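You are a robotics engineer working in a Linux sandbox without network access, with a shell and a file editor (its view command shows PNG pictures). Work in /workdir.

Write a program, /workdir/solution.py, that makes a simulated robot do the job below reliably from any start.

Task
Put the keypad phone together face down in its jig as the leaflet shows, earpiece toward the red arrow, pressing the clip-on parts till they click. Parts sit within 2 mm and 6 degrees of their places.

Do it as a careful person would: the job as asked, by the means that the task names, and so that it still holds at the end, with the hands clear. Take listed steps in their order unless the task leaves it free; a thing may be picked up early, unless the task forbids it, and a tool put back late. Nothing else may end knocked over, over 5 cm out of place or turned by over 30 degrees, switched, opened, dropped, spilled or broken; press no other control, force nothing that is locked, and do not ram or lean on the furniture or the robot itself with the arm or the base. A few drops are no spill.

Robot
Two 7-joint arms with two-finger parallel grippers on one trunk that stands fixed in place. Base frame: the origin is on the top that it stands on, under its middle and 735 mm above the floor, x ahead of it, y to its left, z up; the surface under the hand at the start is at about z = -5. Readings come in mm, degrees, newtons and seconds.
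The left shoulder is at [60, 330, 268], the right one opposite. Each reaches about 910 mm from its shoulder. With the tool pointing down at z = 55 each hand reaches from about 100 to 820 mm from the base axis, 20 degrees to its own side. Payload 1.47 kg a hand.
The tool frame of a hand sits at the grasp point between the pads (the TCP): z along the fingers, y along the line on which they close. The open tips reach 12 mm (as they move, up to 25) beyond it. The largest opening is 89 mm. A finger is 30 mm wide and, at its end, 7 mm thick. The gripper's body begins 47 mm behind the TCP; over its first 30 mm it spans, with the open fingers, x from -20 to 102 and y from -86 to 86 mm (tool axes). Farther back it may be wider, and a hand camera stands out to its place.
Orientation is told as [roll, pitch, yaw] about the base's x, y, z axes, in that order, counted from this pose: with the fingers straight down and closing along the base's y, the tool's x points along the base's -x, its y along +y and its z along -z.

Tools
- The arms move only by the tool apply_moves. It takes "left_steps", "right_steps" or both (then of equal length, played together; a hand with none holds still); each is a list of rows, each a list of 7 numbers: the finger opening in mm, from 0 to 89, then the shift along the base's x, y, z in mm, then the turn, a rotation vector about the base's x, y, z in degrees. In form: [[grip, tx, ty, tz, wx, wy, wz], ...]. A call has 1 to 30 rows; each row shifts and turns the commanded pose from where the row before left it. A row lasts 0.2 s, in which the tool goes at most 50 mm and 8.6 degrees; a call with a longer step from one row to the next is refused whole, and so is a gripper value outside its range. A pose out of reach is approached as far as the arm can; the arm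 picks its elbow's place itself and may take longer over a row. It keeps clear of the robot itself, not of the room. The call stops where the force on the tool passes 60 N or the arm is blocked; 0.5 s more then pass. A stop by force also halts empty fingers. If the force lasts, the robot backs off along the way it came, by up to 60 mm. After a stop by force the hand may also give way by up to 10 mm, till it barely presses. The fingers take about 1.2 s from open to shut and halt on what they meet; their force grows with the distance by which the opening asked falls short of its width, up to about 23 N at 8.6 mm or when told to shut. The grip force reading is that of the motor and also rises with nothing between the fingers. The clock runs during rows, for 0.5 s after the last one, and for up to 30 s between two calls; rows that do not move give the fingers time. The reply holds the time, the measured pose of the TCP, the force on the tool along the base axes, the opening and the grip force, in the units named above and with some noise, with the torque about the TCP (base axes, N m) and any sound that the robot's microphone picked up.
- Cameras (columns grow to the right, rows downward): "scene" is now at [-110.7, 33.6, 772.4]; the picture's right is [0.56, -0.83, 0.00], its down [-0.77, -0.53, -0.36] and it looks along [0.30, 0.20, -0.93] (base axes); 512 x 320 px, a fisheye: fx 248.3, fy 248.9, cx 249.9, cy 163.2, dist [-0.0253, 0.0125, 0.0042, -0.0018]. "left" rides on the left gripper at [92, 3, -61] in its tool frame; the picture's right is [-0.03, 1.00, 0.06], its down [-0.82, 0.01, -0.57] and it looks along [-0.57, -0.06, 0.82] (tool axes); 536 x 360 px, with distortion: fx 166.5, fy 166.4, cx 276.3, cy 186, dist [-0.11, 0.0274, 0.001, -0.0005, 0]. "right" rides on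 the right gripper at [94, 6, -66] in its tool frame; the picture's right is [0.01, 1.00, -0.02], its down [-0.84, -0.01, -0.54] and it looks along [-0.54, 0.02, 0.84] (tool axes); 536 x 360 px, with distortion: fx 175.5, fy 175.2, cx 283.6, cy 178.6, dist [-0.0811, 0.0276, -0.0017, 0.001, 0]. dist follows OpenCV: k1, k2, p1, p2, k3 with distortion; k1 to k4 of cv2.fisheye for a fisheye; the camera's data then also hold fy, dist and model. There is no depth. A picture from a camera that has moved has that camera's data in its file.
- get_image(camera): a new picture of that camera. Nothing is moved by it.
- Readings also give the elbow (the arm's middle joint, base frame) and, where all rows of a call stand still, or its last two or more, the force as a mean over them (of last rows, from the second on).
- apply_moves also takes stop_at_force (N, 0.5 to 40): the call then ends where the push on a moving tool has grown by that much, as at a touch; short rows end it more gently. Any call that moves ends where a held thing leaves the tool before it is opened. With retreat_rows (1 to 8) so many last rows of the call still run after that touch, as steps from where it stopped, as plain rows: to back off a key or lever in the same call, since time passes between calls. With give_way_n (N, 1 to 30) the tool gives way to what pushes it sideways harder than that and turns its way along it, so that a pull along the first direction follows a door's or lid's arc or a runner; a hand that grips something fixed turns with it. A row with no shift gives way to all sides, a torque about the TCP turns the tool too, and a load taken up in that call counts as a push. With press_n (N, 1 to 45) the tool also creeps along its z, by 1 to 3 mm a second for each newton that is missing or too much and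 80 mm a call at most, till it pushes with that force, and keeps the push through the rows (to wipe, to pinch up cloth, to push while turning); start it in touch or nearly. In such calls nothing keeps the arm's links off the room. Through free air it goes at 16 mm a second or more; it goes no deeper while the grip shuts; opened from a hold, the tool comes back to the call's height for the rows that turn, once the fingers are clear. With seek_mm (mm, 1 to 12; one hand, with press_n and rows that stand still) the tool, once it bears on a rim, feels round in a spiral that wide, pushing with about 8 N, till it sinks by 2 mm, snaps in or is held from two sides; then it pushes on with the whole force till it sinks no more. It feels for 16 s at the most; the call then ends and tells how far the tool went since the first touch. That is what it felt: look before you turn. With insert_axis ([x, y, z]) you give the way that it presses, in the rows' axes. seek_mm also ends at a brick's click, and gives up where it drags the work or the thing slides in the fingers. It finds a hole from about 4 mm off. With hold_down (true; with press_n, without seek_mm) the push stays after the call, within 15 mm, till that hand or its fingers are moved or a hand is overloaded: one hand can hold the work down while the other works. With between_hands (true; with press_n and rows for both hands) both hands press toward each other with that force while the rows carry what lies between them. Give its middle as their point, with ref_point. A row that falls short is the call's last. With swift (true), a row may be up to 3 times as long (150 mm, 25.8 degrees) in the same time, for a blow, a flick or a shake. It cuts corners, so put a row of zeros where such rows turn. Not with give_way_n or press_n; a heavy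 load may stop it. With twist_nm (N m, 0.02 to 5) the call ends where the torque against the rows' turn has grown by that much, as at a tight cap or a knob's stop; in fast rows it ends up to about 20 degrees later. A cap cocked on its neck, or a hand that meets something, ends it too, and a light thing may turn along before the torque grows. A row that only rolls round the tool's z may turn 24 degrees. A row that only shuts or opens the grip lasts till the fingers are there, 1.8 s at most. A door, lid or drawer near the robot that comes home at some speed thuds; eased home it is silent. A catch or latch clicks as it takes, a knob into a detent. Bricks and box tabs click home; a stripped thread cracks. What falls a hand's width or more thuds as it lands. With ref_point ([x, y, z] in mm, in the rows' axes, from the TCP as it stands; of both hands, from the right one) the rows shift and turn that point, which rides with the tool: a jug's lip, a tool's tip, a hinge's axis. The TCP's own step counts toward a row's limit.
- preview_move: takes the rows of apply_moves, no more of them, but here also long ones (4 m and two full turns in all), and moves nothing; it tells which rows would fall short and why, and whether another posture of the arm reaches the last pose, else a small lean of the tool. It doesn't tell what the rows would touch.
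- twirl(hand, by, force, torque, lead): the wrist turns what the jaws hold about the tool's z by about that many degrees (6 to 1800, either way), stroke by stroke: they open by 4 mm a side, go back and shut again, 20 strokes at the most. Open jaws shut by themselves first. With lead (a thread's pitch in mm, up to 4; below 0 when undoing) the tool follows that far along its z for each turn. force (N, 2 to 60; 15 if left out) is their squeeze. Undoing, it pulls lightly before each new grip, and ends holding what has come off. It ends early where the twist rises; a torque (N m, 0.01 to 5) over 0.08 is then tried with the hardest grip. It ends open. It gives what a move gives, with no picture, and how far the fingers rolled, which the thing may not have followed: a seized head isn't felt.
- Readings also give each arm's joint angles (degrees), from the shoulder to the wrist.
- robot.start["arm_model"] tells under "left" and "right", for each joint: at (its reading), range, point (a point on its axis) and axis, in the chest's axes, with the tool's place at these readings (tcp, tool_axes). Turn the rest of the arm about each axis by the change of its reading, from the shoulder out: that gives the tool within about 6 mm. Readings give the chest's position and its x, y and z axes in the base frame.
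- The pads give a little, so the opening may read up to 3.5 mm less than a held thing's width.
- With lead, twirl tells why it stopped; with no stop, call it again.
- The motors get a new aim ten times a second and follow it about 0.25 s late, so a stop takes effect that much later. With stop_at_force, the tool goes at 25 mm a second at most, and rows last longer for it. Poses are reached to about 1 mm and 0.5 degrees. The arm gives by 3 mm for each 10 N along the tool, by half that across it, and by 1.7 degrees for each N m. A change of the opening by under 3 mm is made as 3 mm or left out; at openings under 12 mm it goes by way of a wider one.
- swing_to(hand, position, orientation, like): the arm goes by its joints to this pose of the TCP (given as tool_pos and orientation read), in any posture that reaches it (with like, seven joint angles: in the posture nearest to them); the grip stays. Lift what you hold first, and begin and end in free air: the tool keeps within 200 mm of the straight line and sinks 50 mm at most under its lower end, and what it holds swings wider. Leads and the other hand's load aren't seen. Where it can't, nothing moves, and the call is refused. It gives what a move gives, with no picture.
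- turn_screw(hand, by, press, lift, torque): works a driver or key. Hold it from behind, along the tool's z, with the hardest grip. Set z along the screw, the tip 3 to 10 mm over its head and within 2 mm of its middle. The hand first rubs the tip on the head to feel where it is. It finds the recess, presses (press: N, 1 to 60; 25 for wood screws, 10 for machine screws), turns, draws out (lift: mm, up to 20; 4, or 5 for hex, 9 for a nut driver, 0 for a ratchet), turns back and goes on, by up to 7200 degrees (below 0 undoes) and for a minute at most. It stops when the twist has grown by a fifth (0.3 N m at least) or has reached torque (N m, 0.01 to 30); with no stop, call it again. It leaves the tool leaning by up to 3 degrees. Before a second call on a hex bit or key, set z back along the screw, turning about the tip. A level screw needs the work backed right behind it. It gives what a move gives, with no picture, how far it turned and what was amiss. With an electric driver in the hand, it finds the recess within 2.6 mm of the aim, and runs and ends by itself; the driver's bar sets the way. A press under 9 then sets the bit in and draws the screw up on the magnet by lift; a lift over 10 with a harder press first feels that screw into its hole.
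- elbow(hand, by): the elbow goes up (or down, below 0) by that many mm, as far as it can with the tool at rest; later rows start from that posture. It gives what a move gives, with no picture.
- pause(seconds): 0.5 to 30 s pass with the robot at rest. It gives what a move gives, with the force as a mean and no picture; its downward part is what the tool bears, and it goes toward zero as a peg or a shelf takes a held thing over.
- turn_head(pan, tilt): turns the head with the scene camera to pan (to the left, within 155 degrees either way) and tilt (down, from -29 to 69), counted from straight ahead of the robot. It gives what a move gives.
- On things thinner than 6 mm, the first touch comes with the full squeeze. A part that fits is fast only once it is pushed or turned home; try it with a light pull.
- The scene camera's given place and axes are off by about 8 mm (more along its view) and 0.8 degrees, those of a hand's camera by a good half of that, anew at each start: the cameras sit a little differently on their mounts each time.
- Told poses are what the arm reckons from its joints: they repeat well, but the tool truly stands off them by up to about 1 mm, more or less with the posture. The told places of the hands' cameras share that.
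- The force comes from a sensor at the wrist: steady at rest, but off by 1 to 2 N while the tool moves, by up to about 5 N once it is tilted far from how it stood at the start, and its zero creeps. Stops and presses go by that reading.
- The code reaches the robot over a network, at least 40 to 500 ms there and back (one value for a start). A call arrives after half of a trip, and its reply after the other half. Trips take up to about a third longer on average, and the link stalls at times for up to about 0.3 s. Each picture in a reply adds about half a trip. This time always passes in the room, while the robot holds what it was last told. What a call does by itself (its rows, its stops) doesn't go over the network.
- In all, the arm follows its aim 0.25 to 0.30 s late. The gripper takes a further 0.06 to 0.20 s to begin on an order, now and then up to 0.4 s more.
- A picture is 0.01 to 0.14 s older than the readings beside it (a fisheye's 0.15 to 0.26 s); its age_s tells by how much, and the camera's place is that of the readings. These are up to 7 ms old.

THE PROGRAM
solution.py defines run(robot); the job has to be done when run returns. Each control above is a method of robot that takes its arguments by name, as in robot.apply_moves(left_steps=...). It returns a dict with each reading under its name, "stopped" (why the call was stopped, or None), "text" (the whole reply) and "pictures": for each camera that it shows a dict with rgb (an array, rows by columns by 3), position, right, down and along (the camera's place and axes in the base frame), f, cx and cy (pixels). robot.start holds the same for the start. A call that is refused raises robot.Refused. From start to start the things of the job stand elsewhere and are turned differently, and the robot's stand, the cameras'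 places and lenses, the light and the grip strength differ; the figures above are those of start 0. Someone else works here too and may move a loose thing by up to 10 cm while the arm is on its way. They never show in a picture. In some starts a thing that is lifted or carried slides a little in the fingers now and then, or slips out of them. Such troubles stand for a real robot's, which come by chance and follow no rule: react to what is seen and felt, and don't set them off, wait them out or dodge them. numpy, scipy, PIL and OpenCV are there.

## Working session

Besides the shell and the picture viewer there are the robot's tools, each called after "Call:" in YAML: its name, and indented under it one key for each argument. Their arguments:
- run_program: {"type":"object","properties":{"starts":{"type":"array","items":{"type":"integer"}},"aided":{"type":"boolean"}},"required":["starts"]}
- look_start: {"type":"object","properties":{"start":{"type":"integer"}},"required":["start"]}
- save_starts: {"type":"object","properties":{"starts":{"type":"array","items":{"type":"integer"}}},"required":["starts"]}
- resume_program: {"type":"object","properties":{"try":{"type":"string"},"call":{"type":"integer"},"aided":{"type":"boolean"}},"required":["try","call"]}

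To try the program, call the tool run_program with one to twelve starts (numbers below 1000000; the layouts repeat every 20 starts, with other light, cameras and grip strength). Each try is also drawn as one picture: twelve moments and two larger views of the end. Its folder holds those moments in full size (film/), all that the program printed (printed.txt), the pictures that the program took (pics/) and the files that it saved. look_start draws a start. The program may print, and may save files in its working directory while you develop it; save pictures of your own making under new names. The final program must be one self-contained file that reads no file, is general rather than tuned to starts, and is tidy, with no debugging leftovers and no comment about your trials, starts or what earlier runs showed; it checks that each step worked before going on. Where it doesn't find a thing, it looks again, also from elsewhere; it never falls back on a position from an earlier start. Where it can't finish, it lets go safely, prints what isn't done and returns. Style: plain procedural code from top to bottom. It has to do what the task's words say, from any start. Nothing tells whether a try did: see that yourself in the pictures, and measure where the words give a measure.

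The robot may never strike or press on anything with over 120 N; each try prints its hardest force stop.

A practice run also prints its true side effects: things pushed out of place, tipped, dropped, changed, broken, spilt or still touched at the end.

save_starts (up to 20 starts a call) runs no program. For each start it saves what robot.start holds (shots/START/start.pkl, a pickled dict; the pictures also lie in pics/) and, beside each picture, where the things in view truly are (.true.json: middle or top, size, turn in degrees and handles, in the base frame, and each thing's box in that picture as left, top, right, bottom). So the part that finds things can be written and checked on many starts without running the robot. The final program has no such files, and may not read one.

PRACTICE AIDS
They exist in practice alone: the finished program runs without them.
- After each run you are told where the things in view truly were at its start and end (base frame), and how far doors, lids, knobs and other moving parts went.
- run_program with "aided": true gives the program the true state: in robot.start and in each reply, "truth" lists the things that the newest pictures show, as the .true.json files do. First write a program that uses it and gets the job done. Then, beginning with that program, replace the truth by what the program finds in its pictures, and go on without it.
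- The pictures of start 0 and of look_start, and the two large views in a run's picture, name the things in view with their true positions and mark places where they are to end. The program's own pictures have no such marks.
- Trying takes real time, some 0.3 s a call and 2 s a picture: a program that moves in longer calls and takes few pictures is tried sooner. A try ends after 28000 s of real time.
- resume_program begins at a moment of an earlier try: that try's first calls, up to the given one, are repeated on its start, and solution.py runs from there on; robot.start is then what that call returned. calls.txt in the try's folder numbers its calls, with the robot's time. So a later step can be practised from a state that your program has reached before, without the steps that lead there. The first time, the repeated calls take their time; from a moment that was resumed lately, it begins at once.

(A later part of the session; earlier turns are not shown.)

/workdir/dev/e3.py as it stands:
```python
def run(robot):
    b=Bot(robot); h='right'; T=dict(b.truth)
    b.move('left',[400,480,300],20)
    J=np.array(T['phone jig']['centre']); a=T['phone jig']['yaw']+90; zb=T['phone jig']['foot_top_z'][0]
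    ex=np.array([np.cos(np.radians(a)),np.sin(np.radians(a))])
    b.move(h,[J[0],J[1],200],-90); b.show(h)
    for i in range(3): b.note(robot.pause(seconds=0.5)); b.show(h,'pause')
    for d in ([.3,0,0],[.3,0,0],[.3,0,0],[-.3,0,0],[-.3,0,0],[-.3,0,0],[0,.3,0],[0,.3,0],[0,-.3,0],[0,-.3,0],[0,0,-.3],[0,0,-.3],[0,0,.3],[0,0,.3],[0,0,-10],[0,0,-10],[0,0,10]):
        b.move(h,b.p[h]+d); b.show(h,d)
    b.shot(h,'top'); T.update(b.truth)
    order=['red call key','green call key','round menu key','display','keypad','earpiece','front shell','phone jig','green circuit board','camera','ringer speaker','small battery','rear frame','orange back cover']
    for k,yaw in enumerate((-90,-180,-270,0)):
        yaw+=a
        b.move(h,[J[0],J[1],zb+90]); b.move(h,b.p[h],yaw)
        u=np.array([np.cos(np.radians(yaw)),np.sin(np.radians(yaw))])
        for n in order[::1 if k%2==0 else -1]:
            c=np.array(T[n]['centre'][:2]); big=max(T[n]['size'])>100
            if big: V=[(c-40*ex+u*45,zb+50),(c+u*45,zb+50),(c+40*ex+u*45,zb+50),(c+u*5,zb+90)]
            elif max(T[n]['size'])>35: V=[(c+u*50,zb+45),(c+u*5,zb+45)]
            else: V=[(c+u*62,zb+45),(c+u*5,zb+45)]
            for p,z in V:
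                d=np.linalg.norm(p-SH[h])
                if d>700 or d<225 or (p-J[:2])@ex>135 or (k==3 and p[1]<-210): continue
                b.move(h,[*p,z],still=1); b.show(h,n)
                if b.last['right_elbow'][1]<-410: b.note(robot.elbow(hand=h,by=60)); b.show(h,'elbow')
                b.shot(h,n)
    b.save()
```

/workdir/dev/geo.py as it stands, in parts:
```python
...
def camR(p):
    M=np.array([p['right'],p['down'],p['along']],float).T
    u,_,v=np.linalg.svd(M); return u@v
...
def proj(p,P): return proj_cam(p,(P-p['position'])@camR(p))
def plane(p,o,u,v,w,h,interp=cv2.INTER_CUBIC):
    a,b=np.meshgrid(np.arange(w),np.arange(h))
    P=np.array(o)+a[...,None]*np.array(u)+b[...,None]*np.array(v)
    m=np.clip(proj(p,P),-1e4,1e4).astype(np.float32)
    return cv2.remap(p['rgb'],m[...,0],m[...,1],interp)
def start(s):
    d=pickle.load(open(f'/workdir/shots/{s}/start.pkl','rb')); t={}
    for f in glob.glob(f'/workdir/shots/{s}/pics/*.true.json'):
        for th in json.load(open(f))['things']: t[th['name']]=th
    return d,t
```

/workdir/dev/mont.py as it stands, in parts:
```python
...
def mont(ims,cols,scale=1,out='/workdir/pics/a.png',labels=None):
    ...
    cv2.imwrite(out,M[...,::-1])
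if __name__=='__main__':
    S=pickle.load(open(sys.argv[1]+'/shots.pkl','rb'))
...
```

View /workdir/pics/a.png

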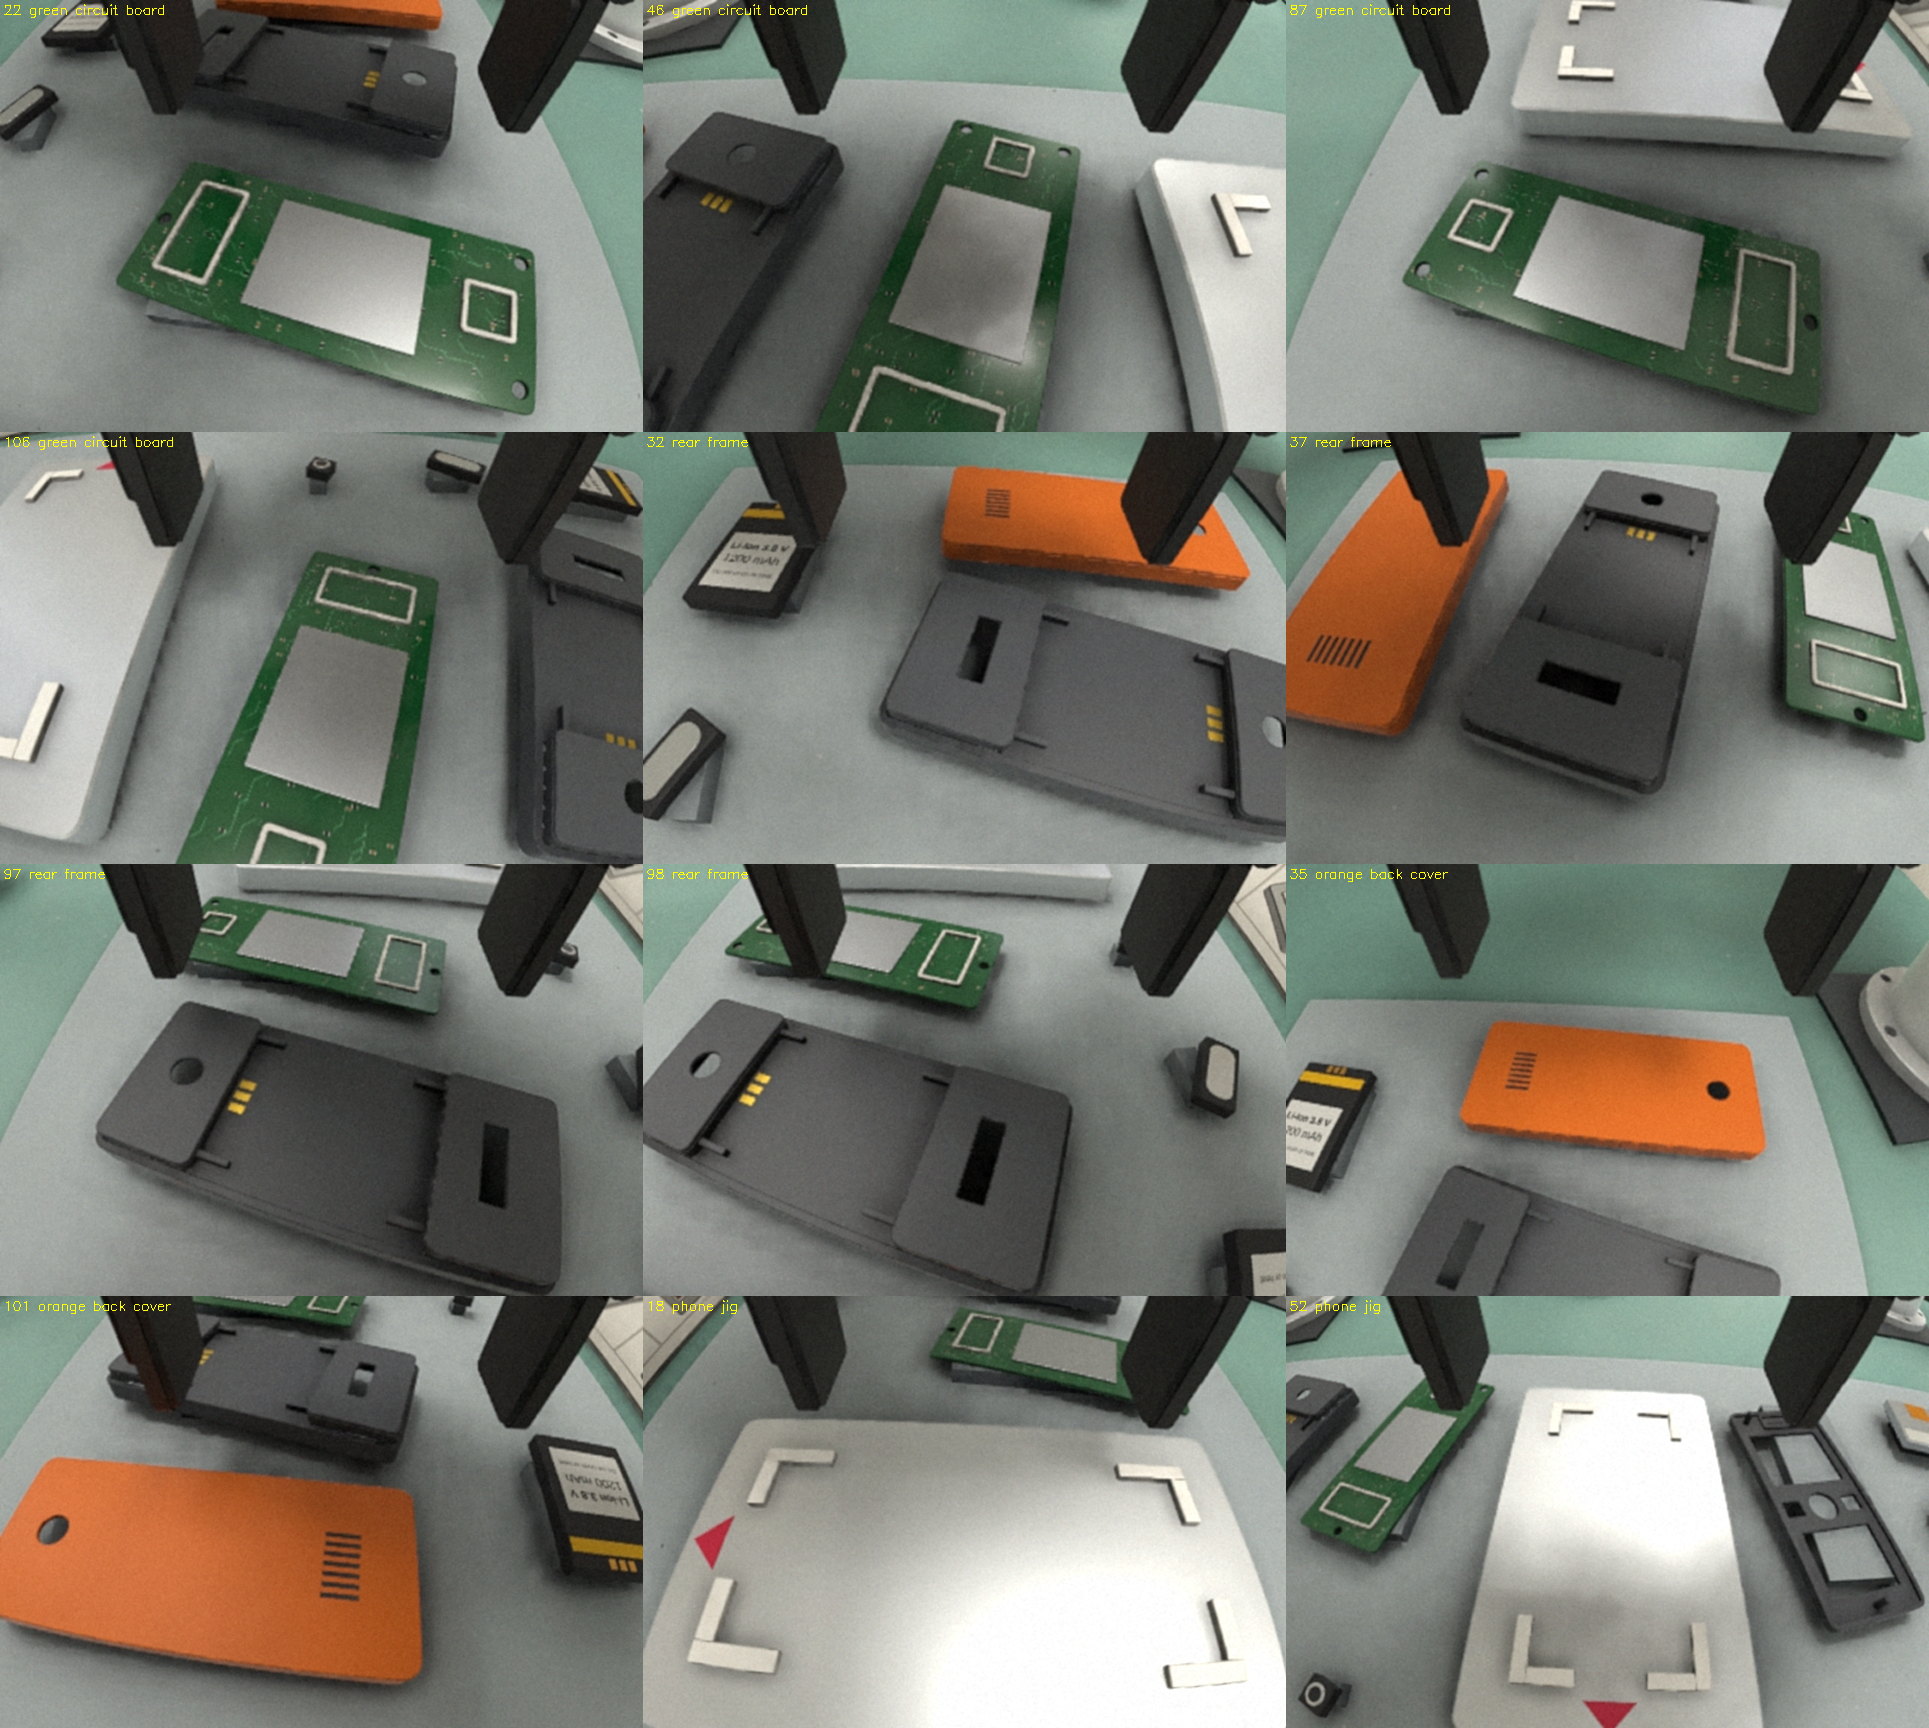

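View /workdir/pics/b.png

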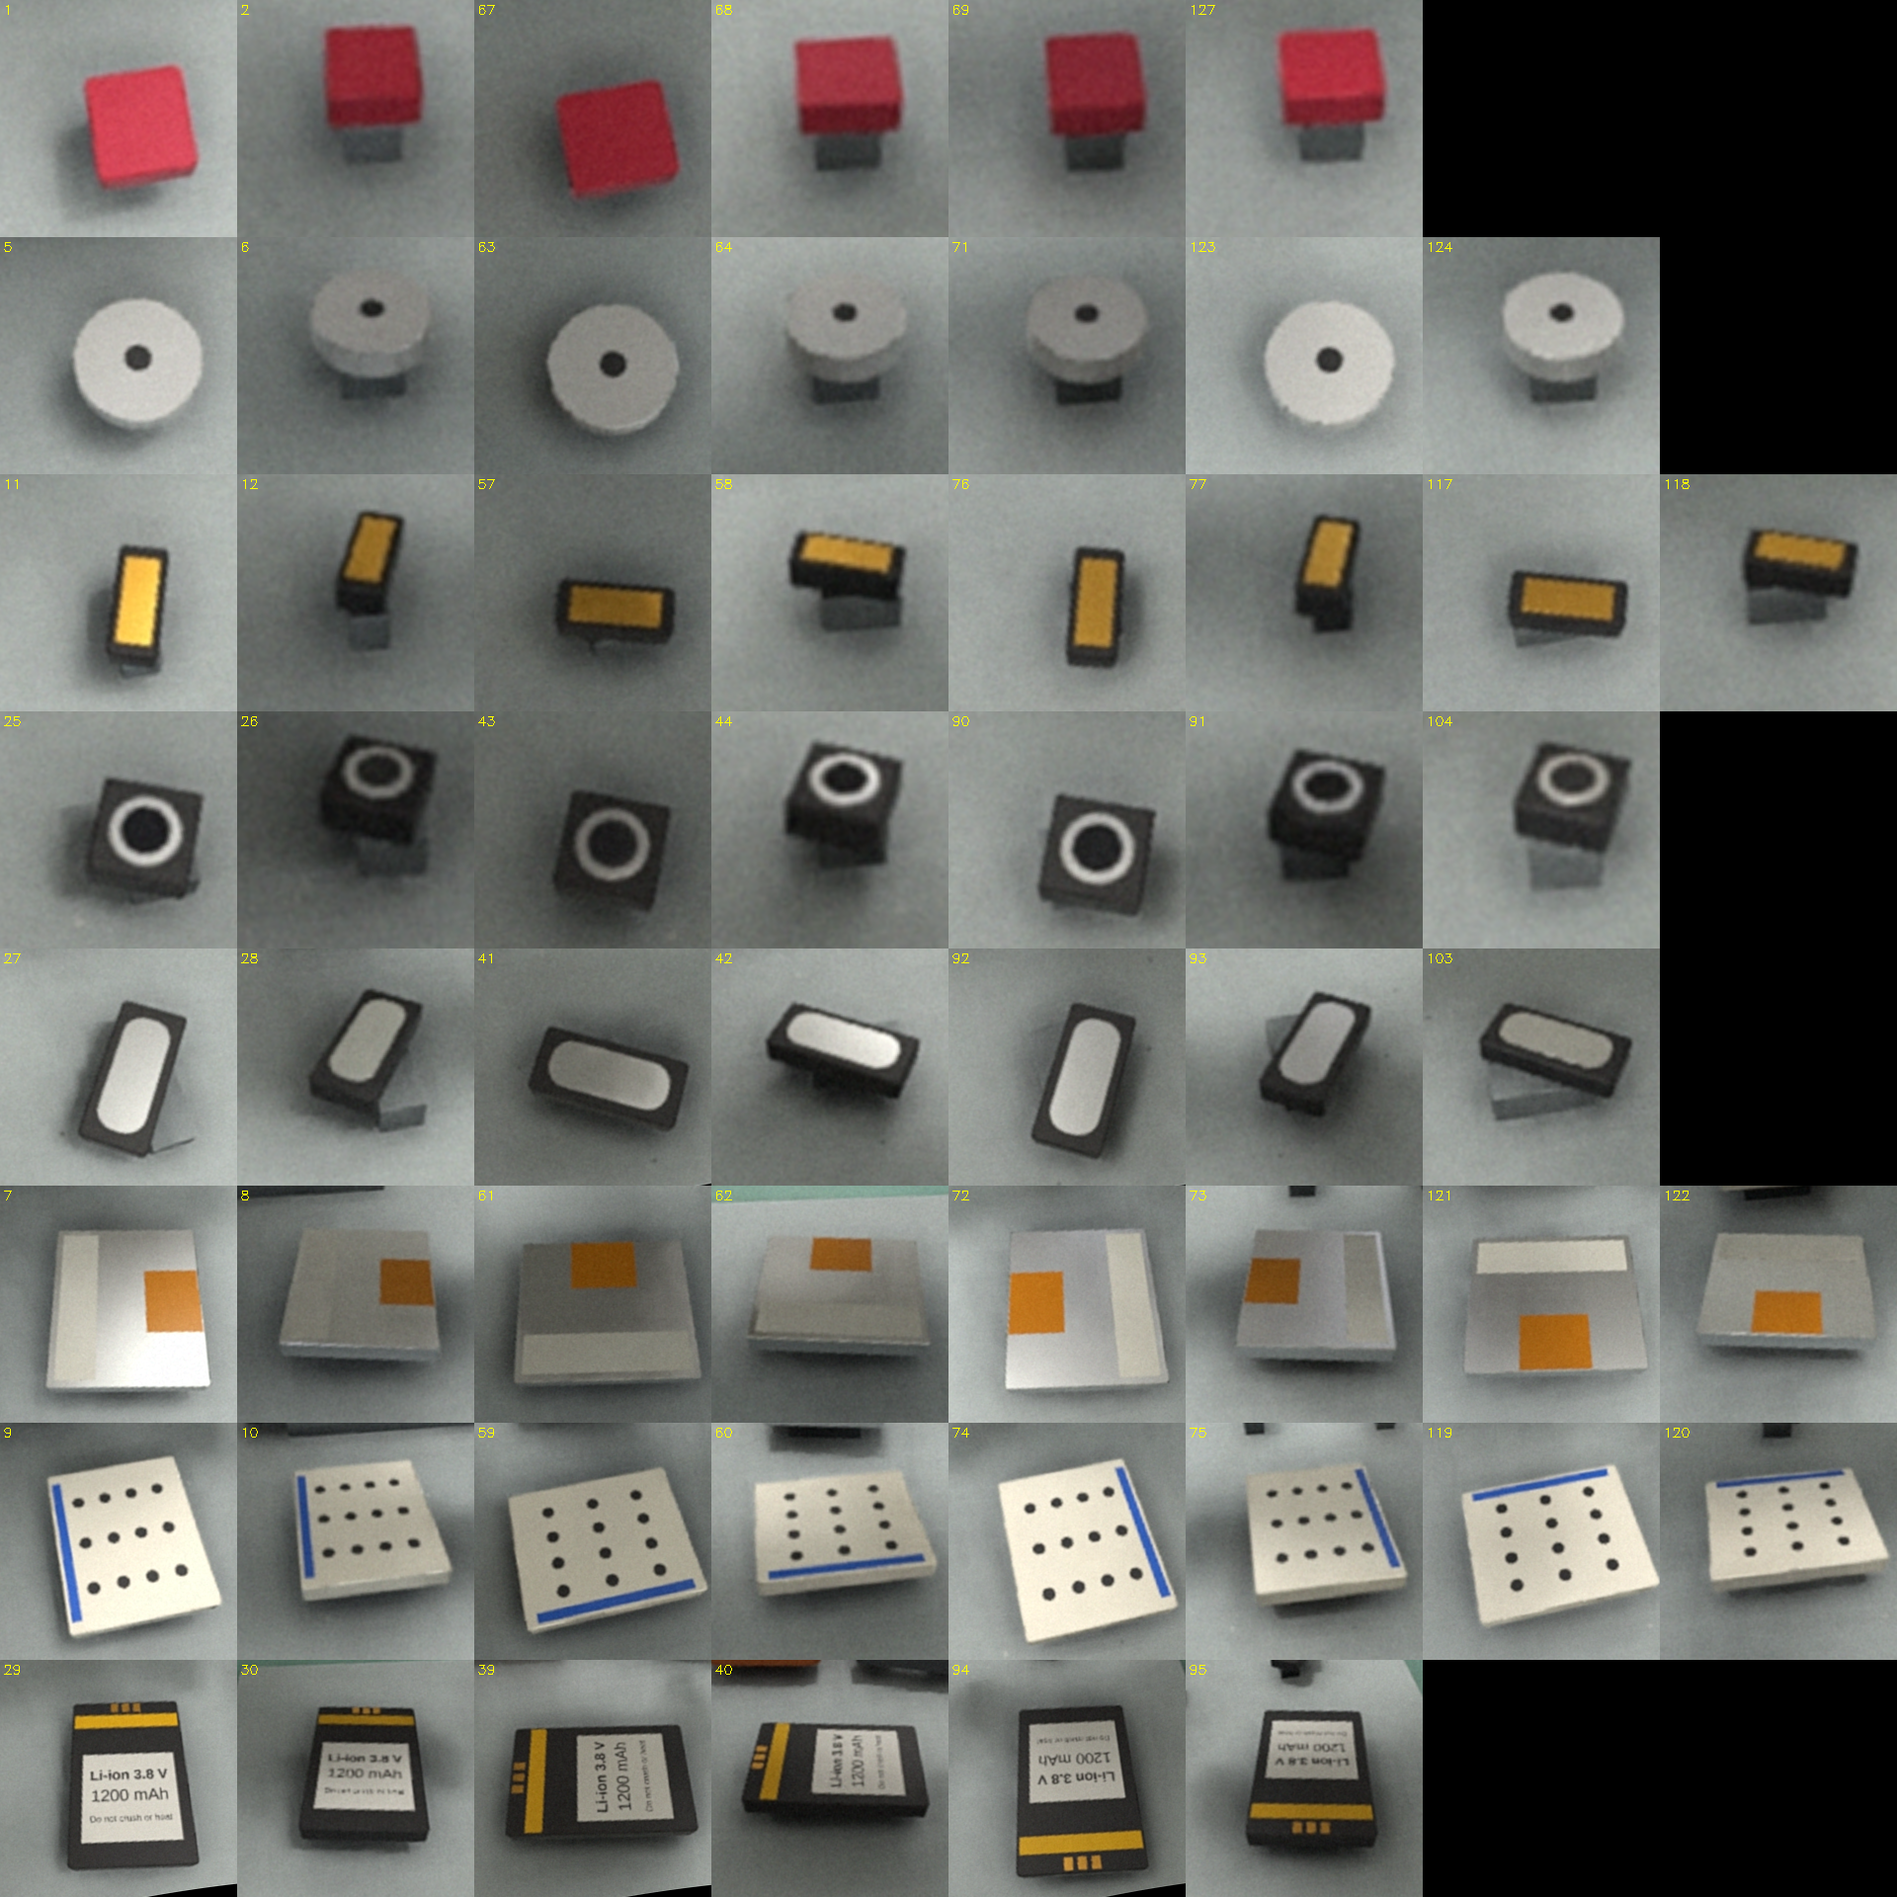

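```bash
cd /workdir; cat > dev/cal0.py <<'E'
import sys;sys.path.insert(0,'/workdir/dev')
from geo import *; from mont import mont
from scipy.optimize import least_squares
from scipy import ndimage as ni
S=pickle.load(open('/workdir/runs/007_start52/shots.pkl','rb'))
d,T=start(52)
def corr(p,x):
    q=dict(p); R=camR(p); q['position']=p['position']+R@x[:3]; R=R@Rot.from_rotvec(x[3:6],degrees=True).as_matrix()
    q['right'],q['down'],q['along']=R.T
    if len(x)>6: q['f']=p['f']*(1+x[6]); q['fy']=p['fy']*(1+x[6]); q['dist']=p['dist']+[x[7],0,0,0,0]; q['cx']=p['cx']+x[8]; q['cy']=p['cy']+x[9]
    return q
def frame(n,z):
    a=np.radians(T[n]['yaw']); return np.array([*T[n]['centre'][:2],z]),np.array([np.cos(a),np.sin(a),0]),np.array([-np.sin(a),np.cos(a),0])
x=np.zeros(6)
obs=[]
for i,s in enumerate(S):
    for n,L,cnt in (('keypad',70,12),('round menu key',36,1)):
        c,u,v=frame(n,21); p=s['pic']; k=6
        im=plane(p,c-u*L/2-v*L/2,u/k,v/k,L*k,L*k).astype(float).mean(2)
        if (im[L*k//6:-L*k//6,L*k//6:-L*k//6]==0).any(): continue
        bg=cv2.morphologyEx(cv2.GaussianBlur(im,(0,0),1),cv2.MORPH_CLOSE,cv2.getStructuringElement(cv2.MORPH_ELLIPSE,(35,35)))
        lab,m=ni.label(im<0.62*bg); P=[]
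        for j,sl in enumerate(ni.find_objects(lab)):
            hh=sl[0].stop-sl[0].start; ww=sl[1].stop-sl[1].start; A=(lab==j+1)
            if 12<hh<28 and 12<ww<28 and abs(hh-ww)<5 and A.sum()>0.68*hh*ww:
                yy,xx=ni.center_of_mass(A*(0.7*bg-im)); P.append((xx/k-L/2,yy/k-L/2))
        if len(P)!=cnt: continue
        P=np.array(P); P=P[np.argsort(P[:,1])]
        if cnt==12: P=np.concatenate([r[np.argsort(r[:,0])] for r in P.reshape(4,3,2)])
        uv=proj(p,c+P[:,:1]*u+P[:,1:]*v)
        for j in range(cnt): obs.append((i,j if cnt==12 else 12,uv[j],c+P[j,0]*u+P[j,1]*v))
print(len(obs),sorted({o[0] for o in obs}))
X0=np.array([np.mean([o[3] for o in obs if o[1]==j],0) for j in range(13)])
for nx in (10,6):
    def res(z):
        X=z[nx:].reshape(-1,3); C={i:corr(S[i]['pic'],z[:nx]) for i in {o[0] for o in obs}}
        return np.r_[np.concatenate([proj(C[i],X[j])-uv for i,j,uv,_ in obs]),(X[:12,2].mean()-21)*10]
    r=least_squares(res,np.r_[np.zeros(nx),X0.ravel()],loss='soft_l1'); x=r.x[:nx]; X=r.x[nx:].reshape(-1,3)
    print(x.round(3),np.sqrt((r.fun**2).mean()))
c,u,v=frame('keypad',21); print(np.c_[(X-c)@u,(X-c)@v,X[:,2]].round(2))
e=r.fun[:-1].reshape(-1,2)
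for i in sorted({o[0] for o in obs}):
    m=[k for k,o in enumerate(obs) if o[0]==i]; print(i,S[i]['reading']['right_orientation'][2],len(m),e[m].mean(0).round(2),e[m].std(0).round(2))
for s in S: s['told']=s['pic']; s['pic']=corr(s['pic'],x)
pickle.dump(S,open('/workdir/dev/s52.pkl','wb'))
E
python3 dev/cal0.py
```

```text
319 [1, 3, 4, 5, 6, 7, 9, 10, 11, 56, 57, 59, 60, 61, 62, 64, 65, 66, 67, 69, 70, 71, 72, 74, 75, 76, 79, 81, 113, 116, 118, 119, 120, 121, 122, 123, 125, 126, 127]
[ 1.301e+00 -2.639e+00  1.636e+01 -6.000e-02  1.260e-01 -3.500e-02
 -1.000e-03 -2.000e-03 -1.683e+00 -2.098e+00] 0.32324347328652936
[ 1.557 -2.436 16.034 -0.369  0.311 -0.065] 0.36073810617714097
[[-11.78 -11.04  20.99]
 [  0.82 -11.01  21.  ]
 [ 13.43 -10.98  21.02]
 [-11.79  -3.43  20.99]
 [  0.81  -3.4   21.  ]
 [ 13.41  -3.36  21.02]
 [-11.81   4.17  20.99]
 [  0.78   4.21  21.  ]
 [ 13.4    4.23  20.99]
 [-11.83  11.78  20.99]
 [  0.78  11.81  21.01]
 [ 13.37  11.86  21.01]
 [-76.31 -68.31  20.98]]
1 -96.1 12 [ 0.69 -0.44] [0.07 0.07]
3 -96.0 13 [ 0.02 -0.19] [0.08 0.08]
4 -96.0 1 [ 0.37 -0.37] [0. 0.]
5 -96.0 1 [-0.25 -0.5 ] [0. 0.]
6 -96.0 1 [ 0.1  -0.35] [0. 0.]
7 -96.0 12 [-0.08  0.  ] [0.02 0.07]
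9 -96.1 12 [ 0.02 -0.26] [0.08 0.07]
10 -96.0 12 [ 0.38 -0.51] [0.07 0.06]
11 -96.0 12 [-0.58 -0.12] [0.09 0.1 ]
56 174.1 12 [-0.28 -0.09] [0.07 0.11]
57 174.1 12 [0.06 0.07] [0.14 0.06]
59 174.1 12 [0.06 0.15] [0.06 0.05]
60 174.1 12 [0.49 0.29] [0.09 0.06]
61 174.1 1 [0.16 0.91] [0. 0.]
62 174.1 1 [-0.04  0.27] [0. 0.]
64 174.1 1 [ 0.31 -0.15] [0. 0.]
65 174.1 1 [-0.27  0.57] [0. 0.]
66 174.1 13 [-0.7  -0.26] [0.24 0.08]
67 174.1 13 [0.01 0.33] [0.17 0.11]
69 84.2 1 [-0.52 -0.14] [0. 0.]
70 84.2 1 [0.53 0.03] [0. 0.]
71 84.2 1 [0.49 0.17] [0. 0.]
72 84.1 1 [0.37 0.28] [0. 0.]
74 84.2 12 [-0.31  0.07] [0.07 0.08]
75 84.1 12 [ 0.76 -0.03] [0.08 0.06]
76 84.2 12 [ 0.2  -0.66] [0.08 0.1 ]
79 84.1 12 [ 0.08 -0.08] [0.1 0.1]
81 84.2 12 [0.28 0.26] [0.11 0.07]
113 -6.0 12 [-0.43  0.45] [0.07 0.06]
116 -6.1 12 [0.2 0.5] [0.08 0.05]
118 -6.1 12 [-0.1   0.42] [0.05 0.06]
119 -6.0 12 [-0.35  0.29] [0.08 0.07]
120 -6.0 13 [-0.45  0.28] [0.16 0.12]
121 -6.1 13 [0.63 0.25] [0.12 0.09]
122 -6.0 1 [-0.23  0.17] [0. 0.]
123 -6.1 1 [-0.42  0.19] [0. 0.]
125 -6.1 12 [-0.1  -0.36] [0.07 0.09]
126 -6.1 1 [0.03 0.21] [0. 0.]
127 -6.1 12 [-0.05 -0.39] [0.08 0.1 ]
```

```bash
cd /workdir; cat > dev/orth.py <<'E'
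import sys;sys.path.insert(0,'/workdir/dev')
from geo import *; from mont import mont
S=pickle.load(open('/workdir/dev/s52.pkl','rb'))
d,T=start(52)
def frame(n,z):
    a=np.radians(T[n]['yaw']); return np.array([*T[n]['centre'][:2],z]),np.array([np.cos(a),np.sin(a),0]),np.array([-np.sin(a),np.cos(a),0])
def orth(n,z,k=10,idx=None,gain=1,mean=True):
    c,u,v=frame(n,z); W,H=np.array(T[n]['size'][:2])+14
    ims=[]
    for i,s in enumerate(S):
        if (idx is None and s['tag']==n) or (idx and i in idx):
            im=plane(s['pic'],c-v*H/2-u*W/2,v/k,u/k,int(H*k),int(W*k)).astype(float); m=cv2.erode((im.sum(2)>0).astype(np.uint8),np.ones((15,15)))
            im[m==0]=np.nan; ims.append(im)
    im=np.clip(np.nan_to_num((np.nanmean if mean else np.nanmedian)(ims,0))*gain,0,255).astype(np.uint8)
    for y in range(-90,91,5):
        X=int((y+H/2)*k); cv2.line(im,(X,0),(X,12),(255,0,0)); 
        if y%10==0: cv2.putText(im,str(y),(X-10,26),0,0.45,(255,0,0))
        for x in range(-60,61,5): cv2.circle(im,(X,int((x+W/2)*k)),1,(0,255,255),-1)
    for x in range(-60,61,10): cv2.putText(im,str(x),(2,int((x+W/2)*k)+4),0,0.45,(255,0,0))
    return im
if __name__=='__main__':
    mont([orth('front shell',15,12,gain=1.9),orth('green circuit board',15,12,gain=1.3)],1)
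    mont([orth('rear frame',27,12,gain=1.9),orth('rear frame',20.5,12,gain=1.9)],1,out='/workdir/pics/b.png')
    mont([orth('phone jig',24,9,mean=False),orth('orange back cover',21,12)],1,out='/workdir/pics/c.png')
E
python3 dev/orth.py 2>/dev/null
```

```text
(no output)
```

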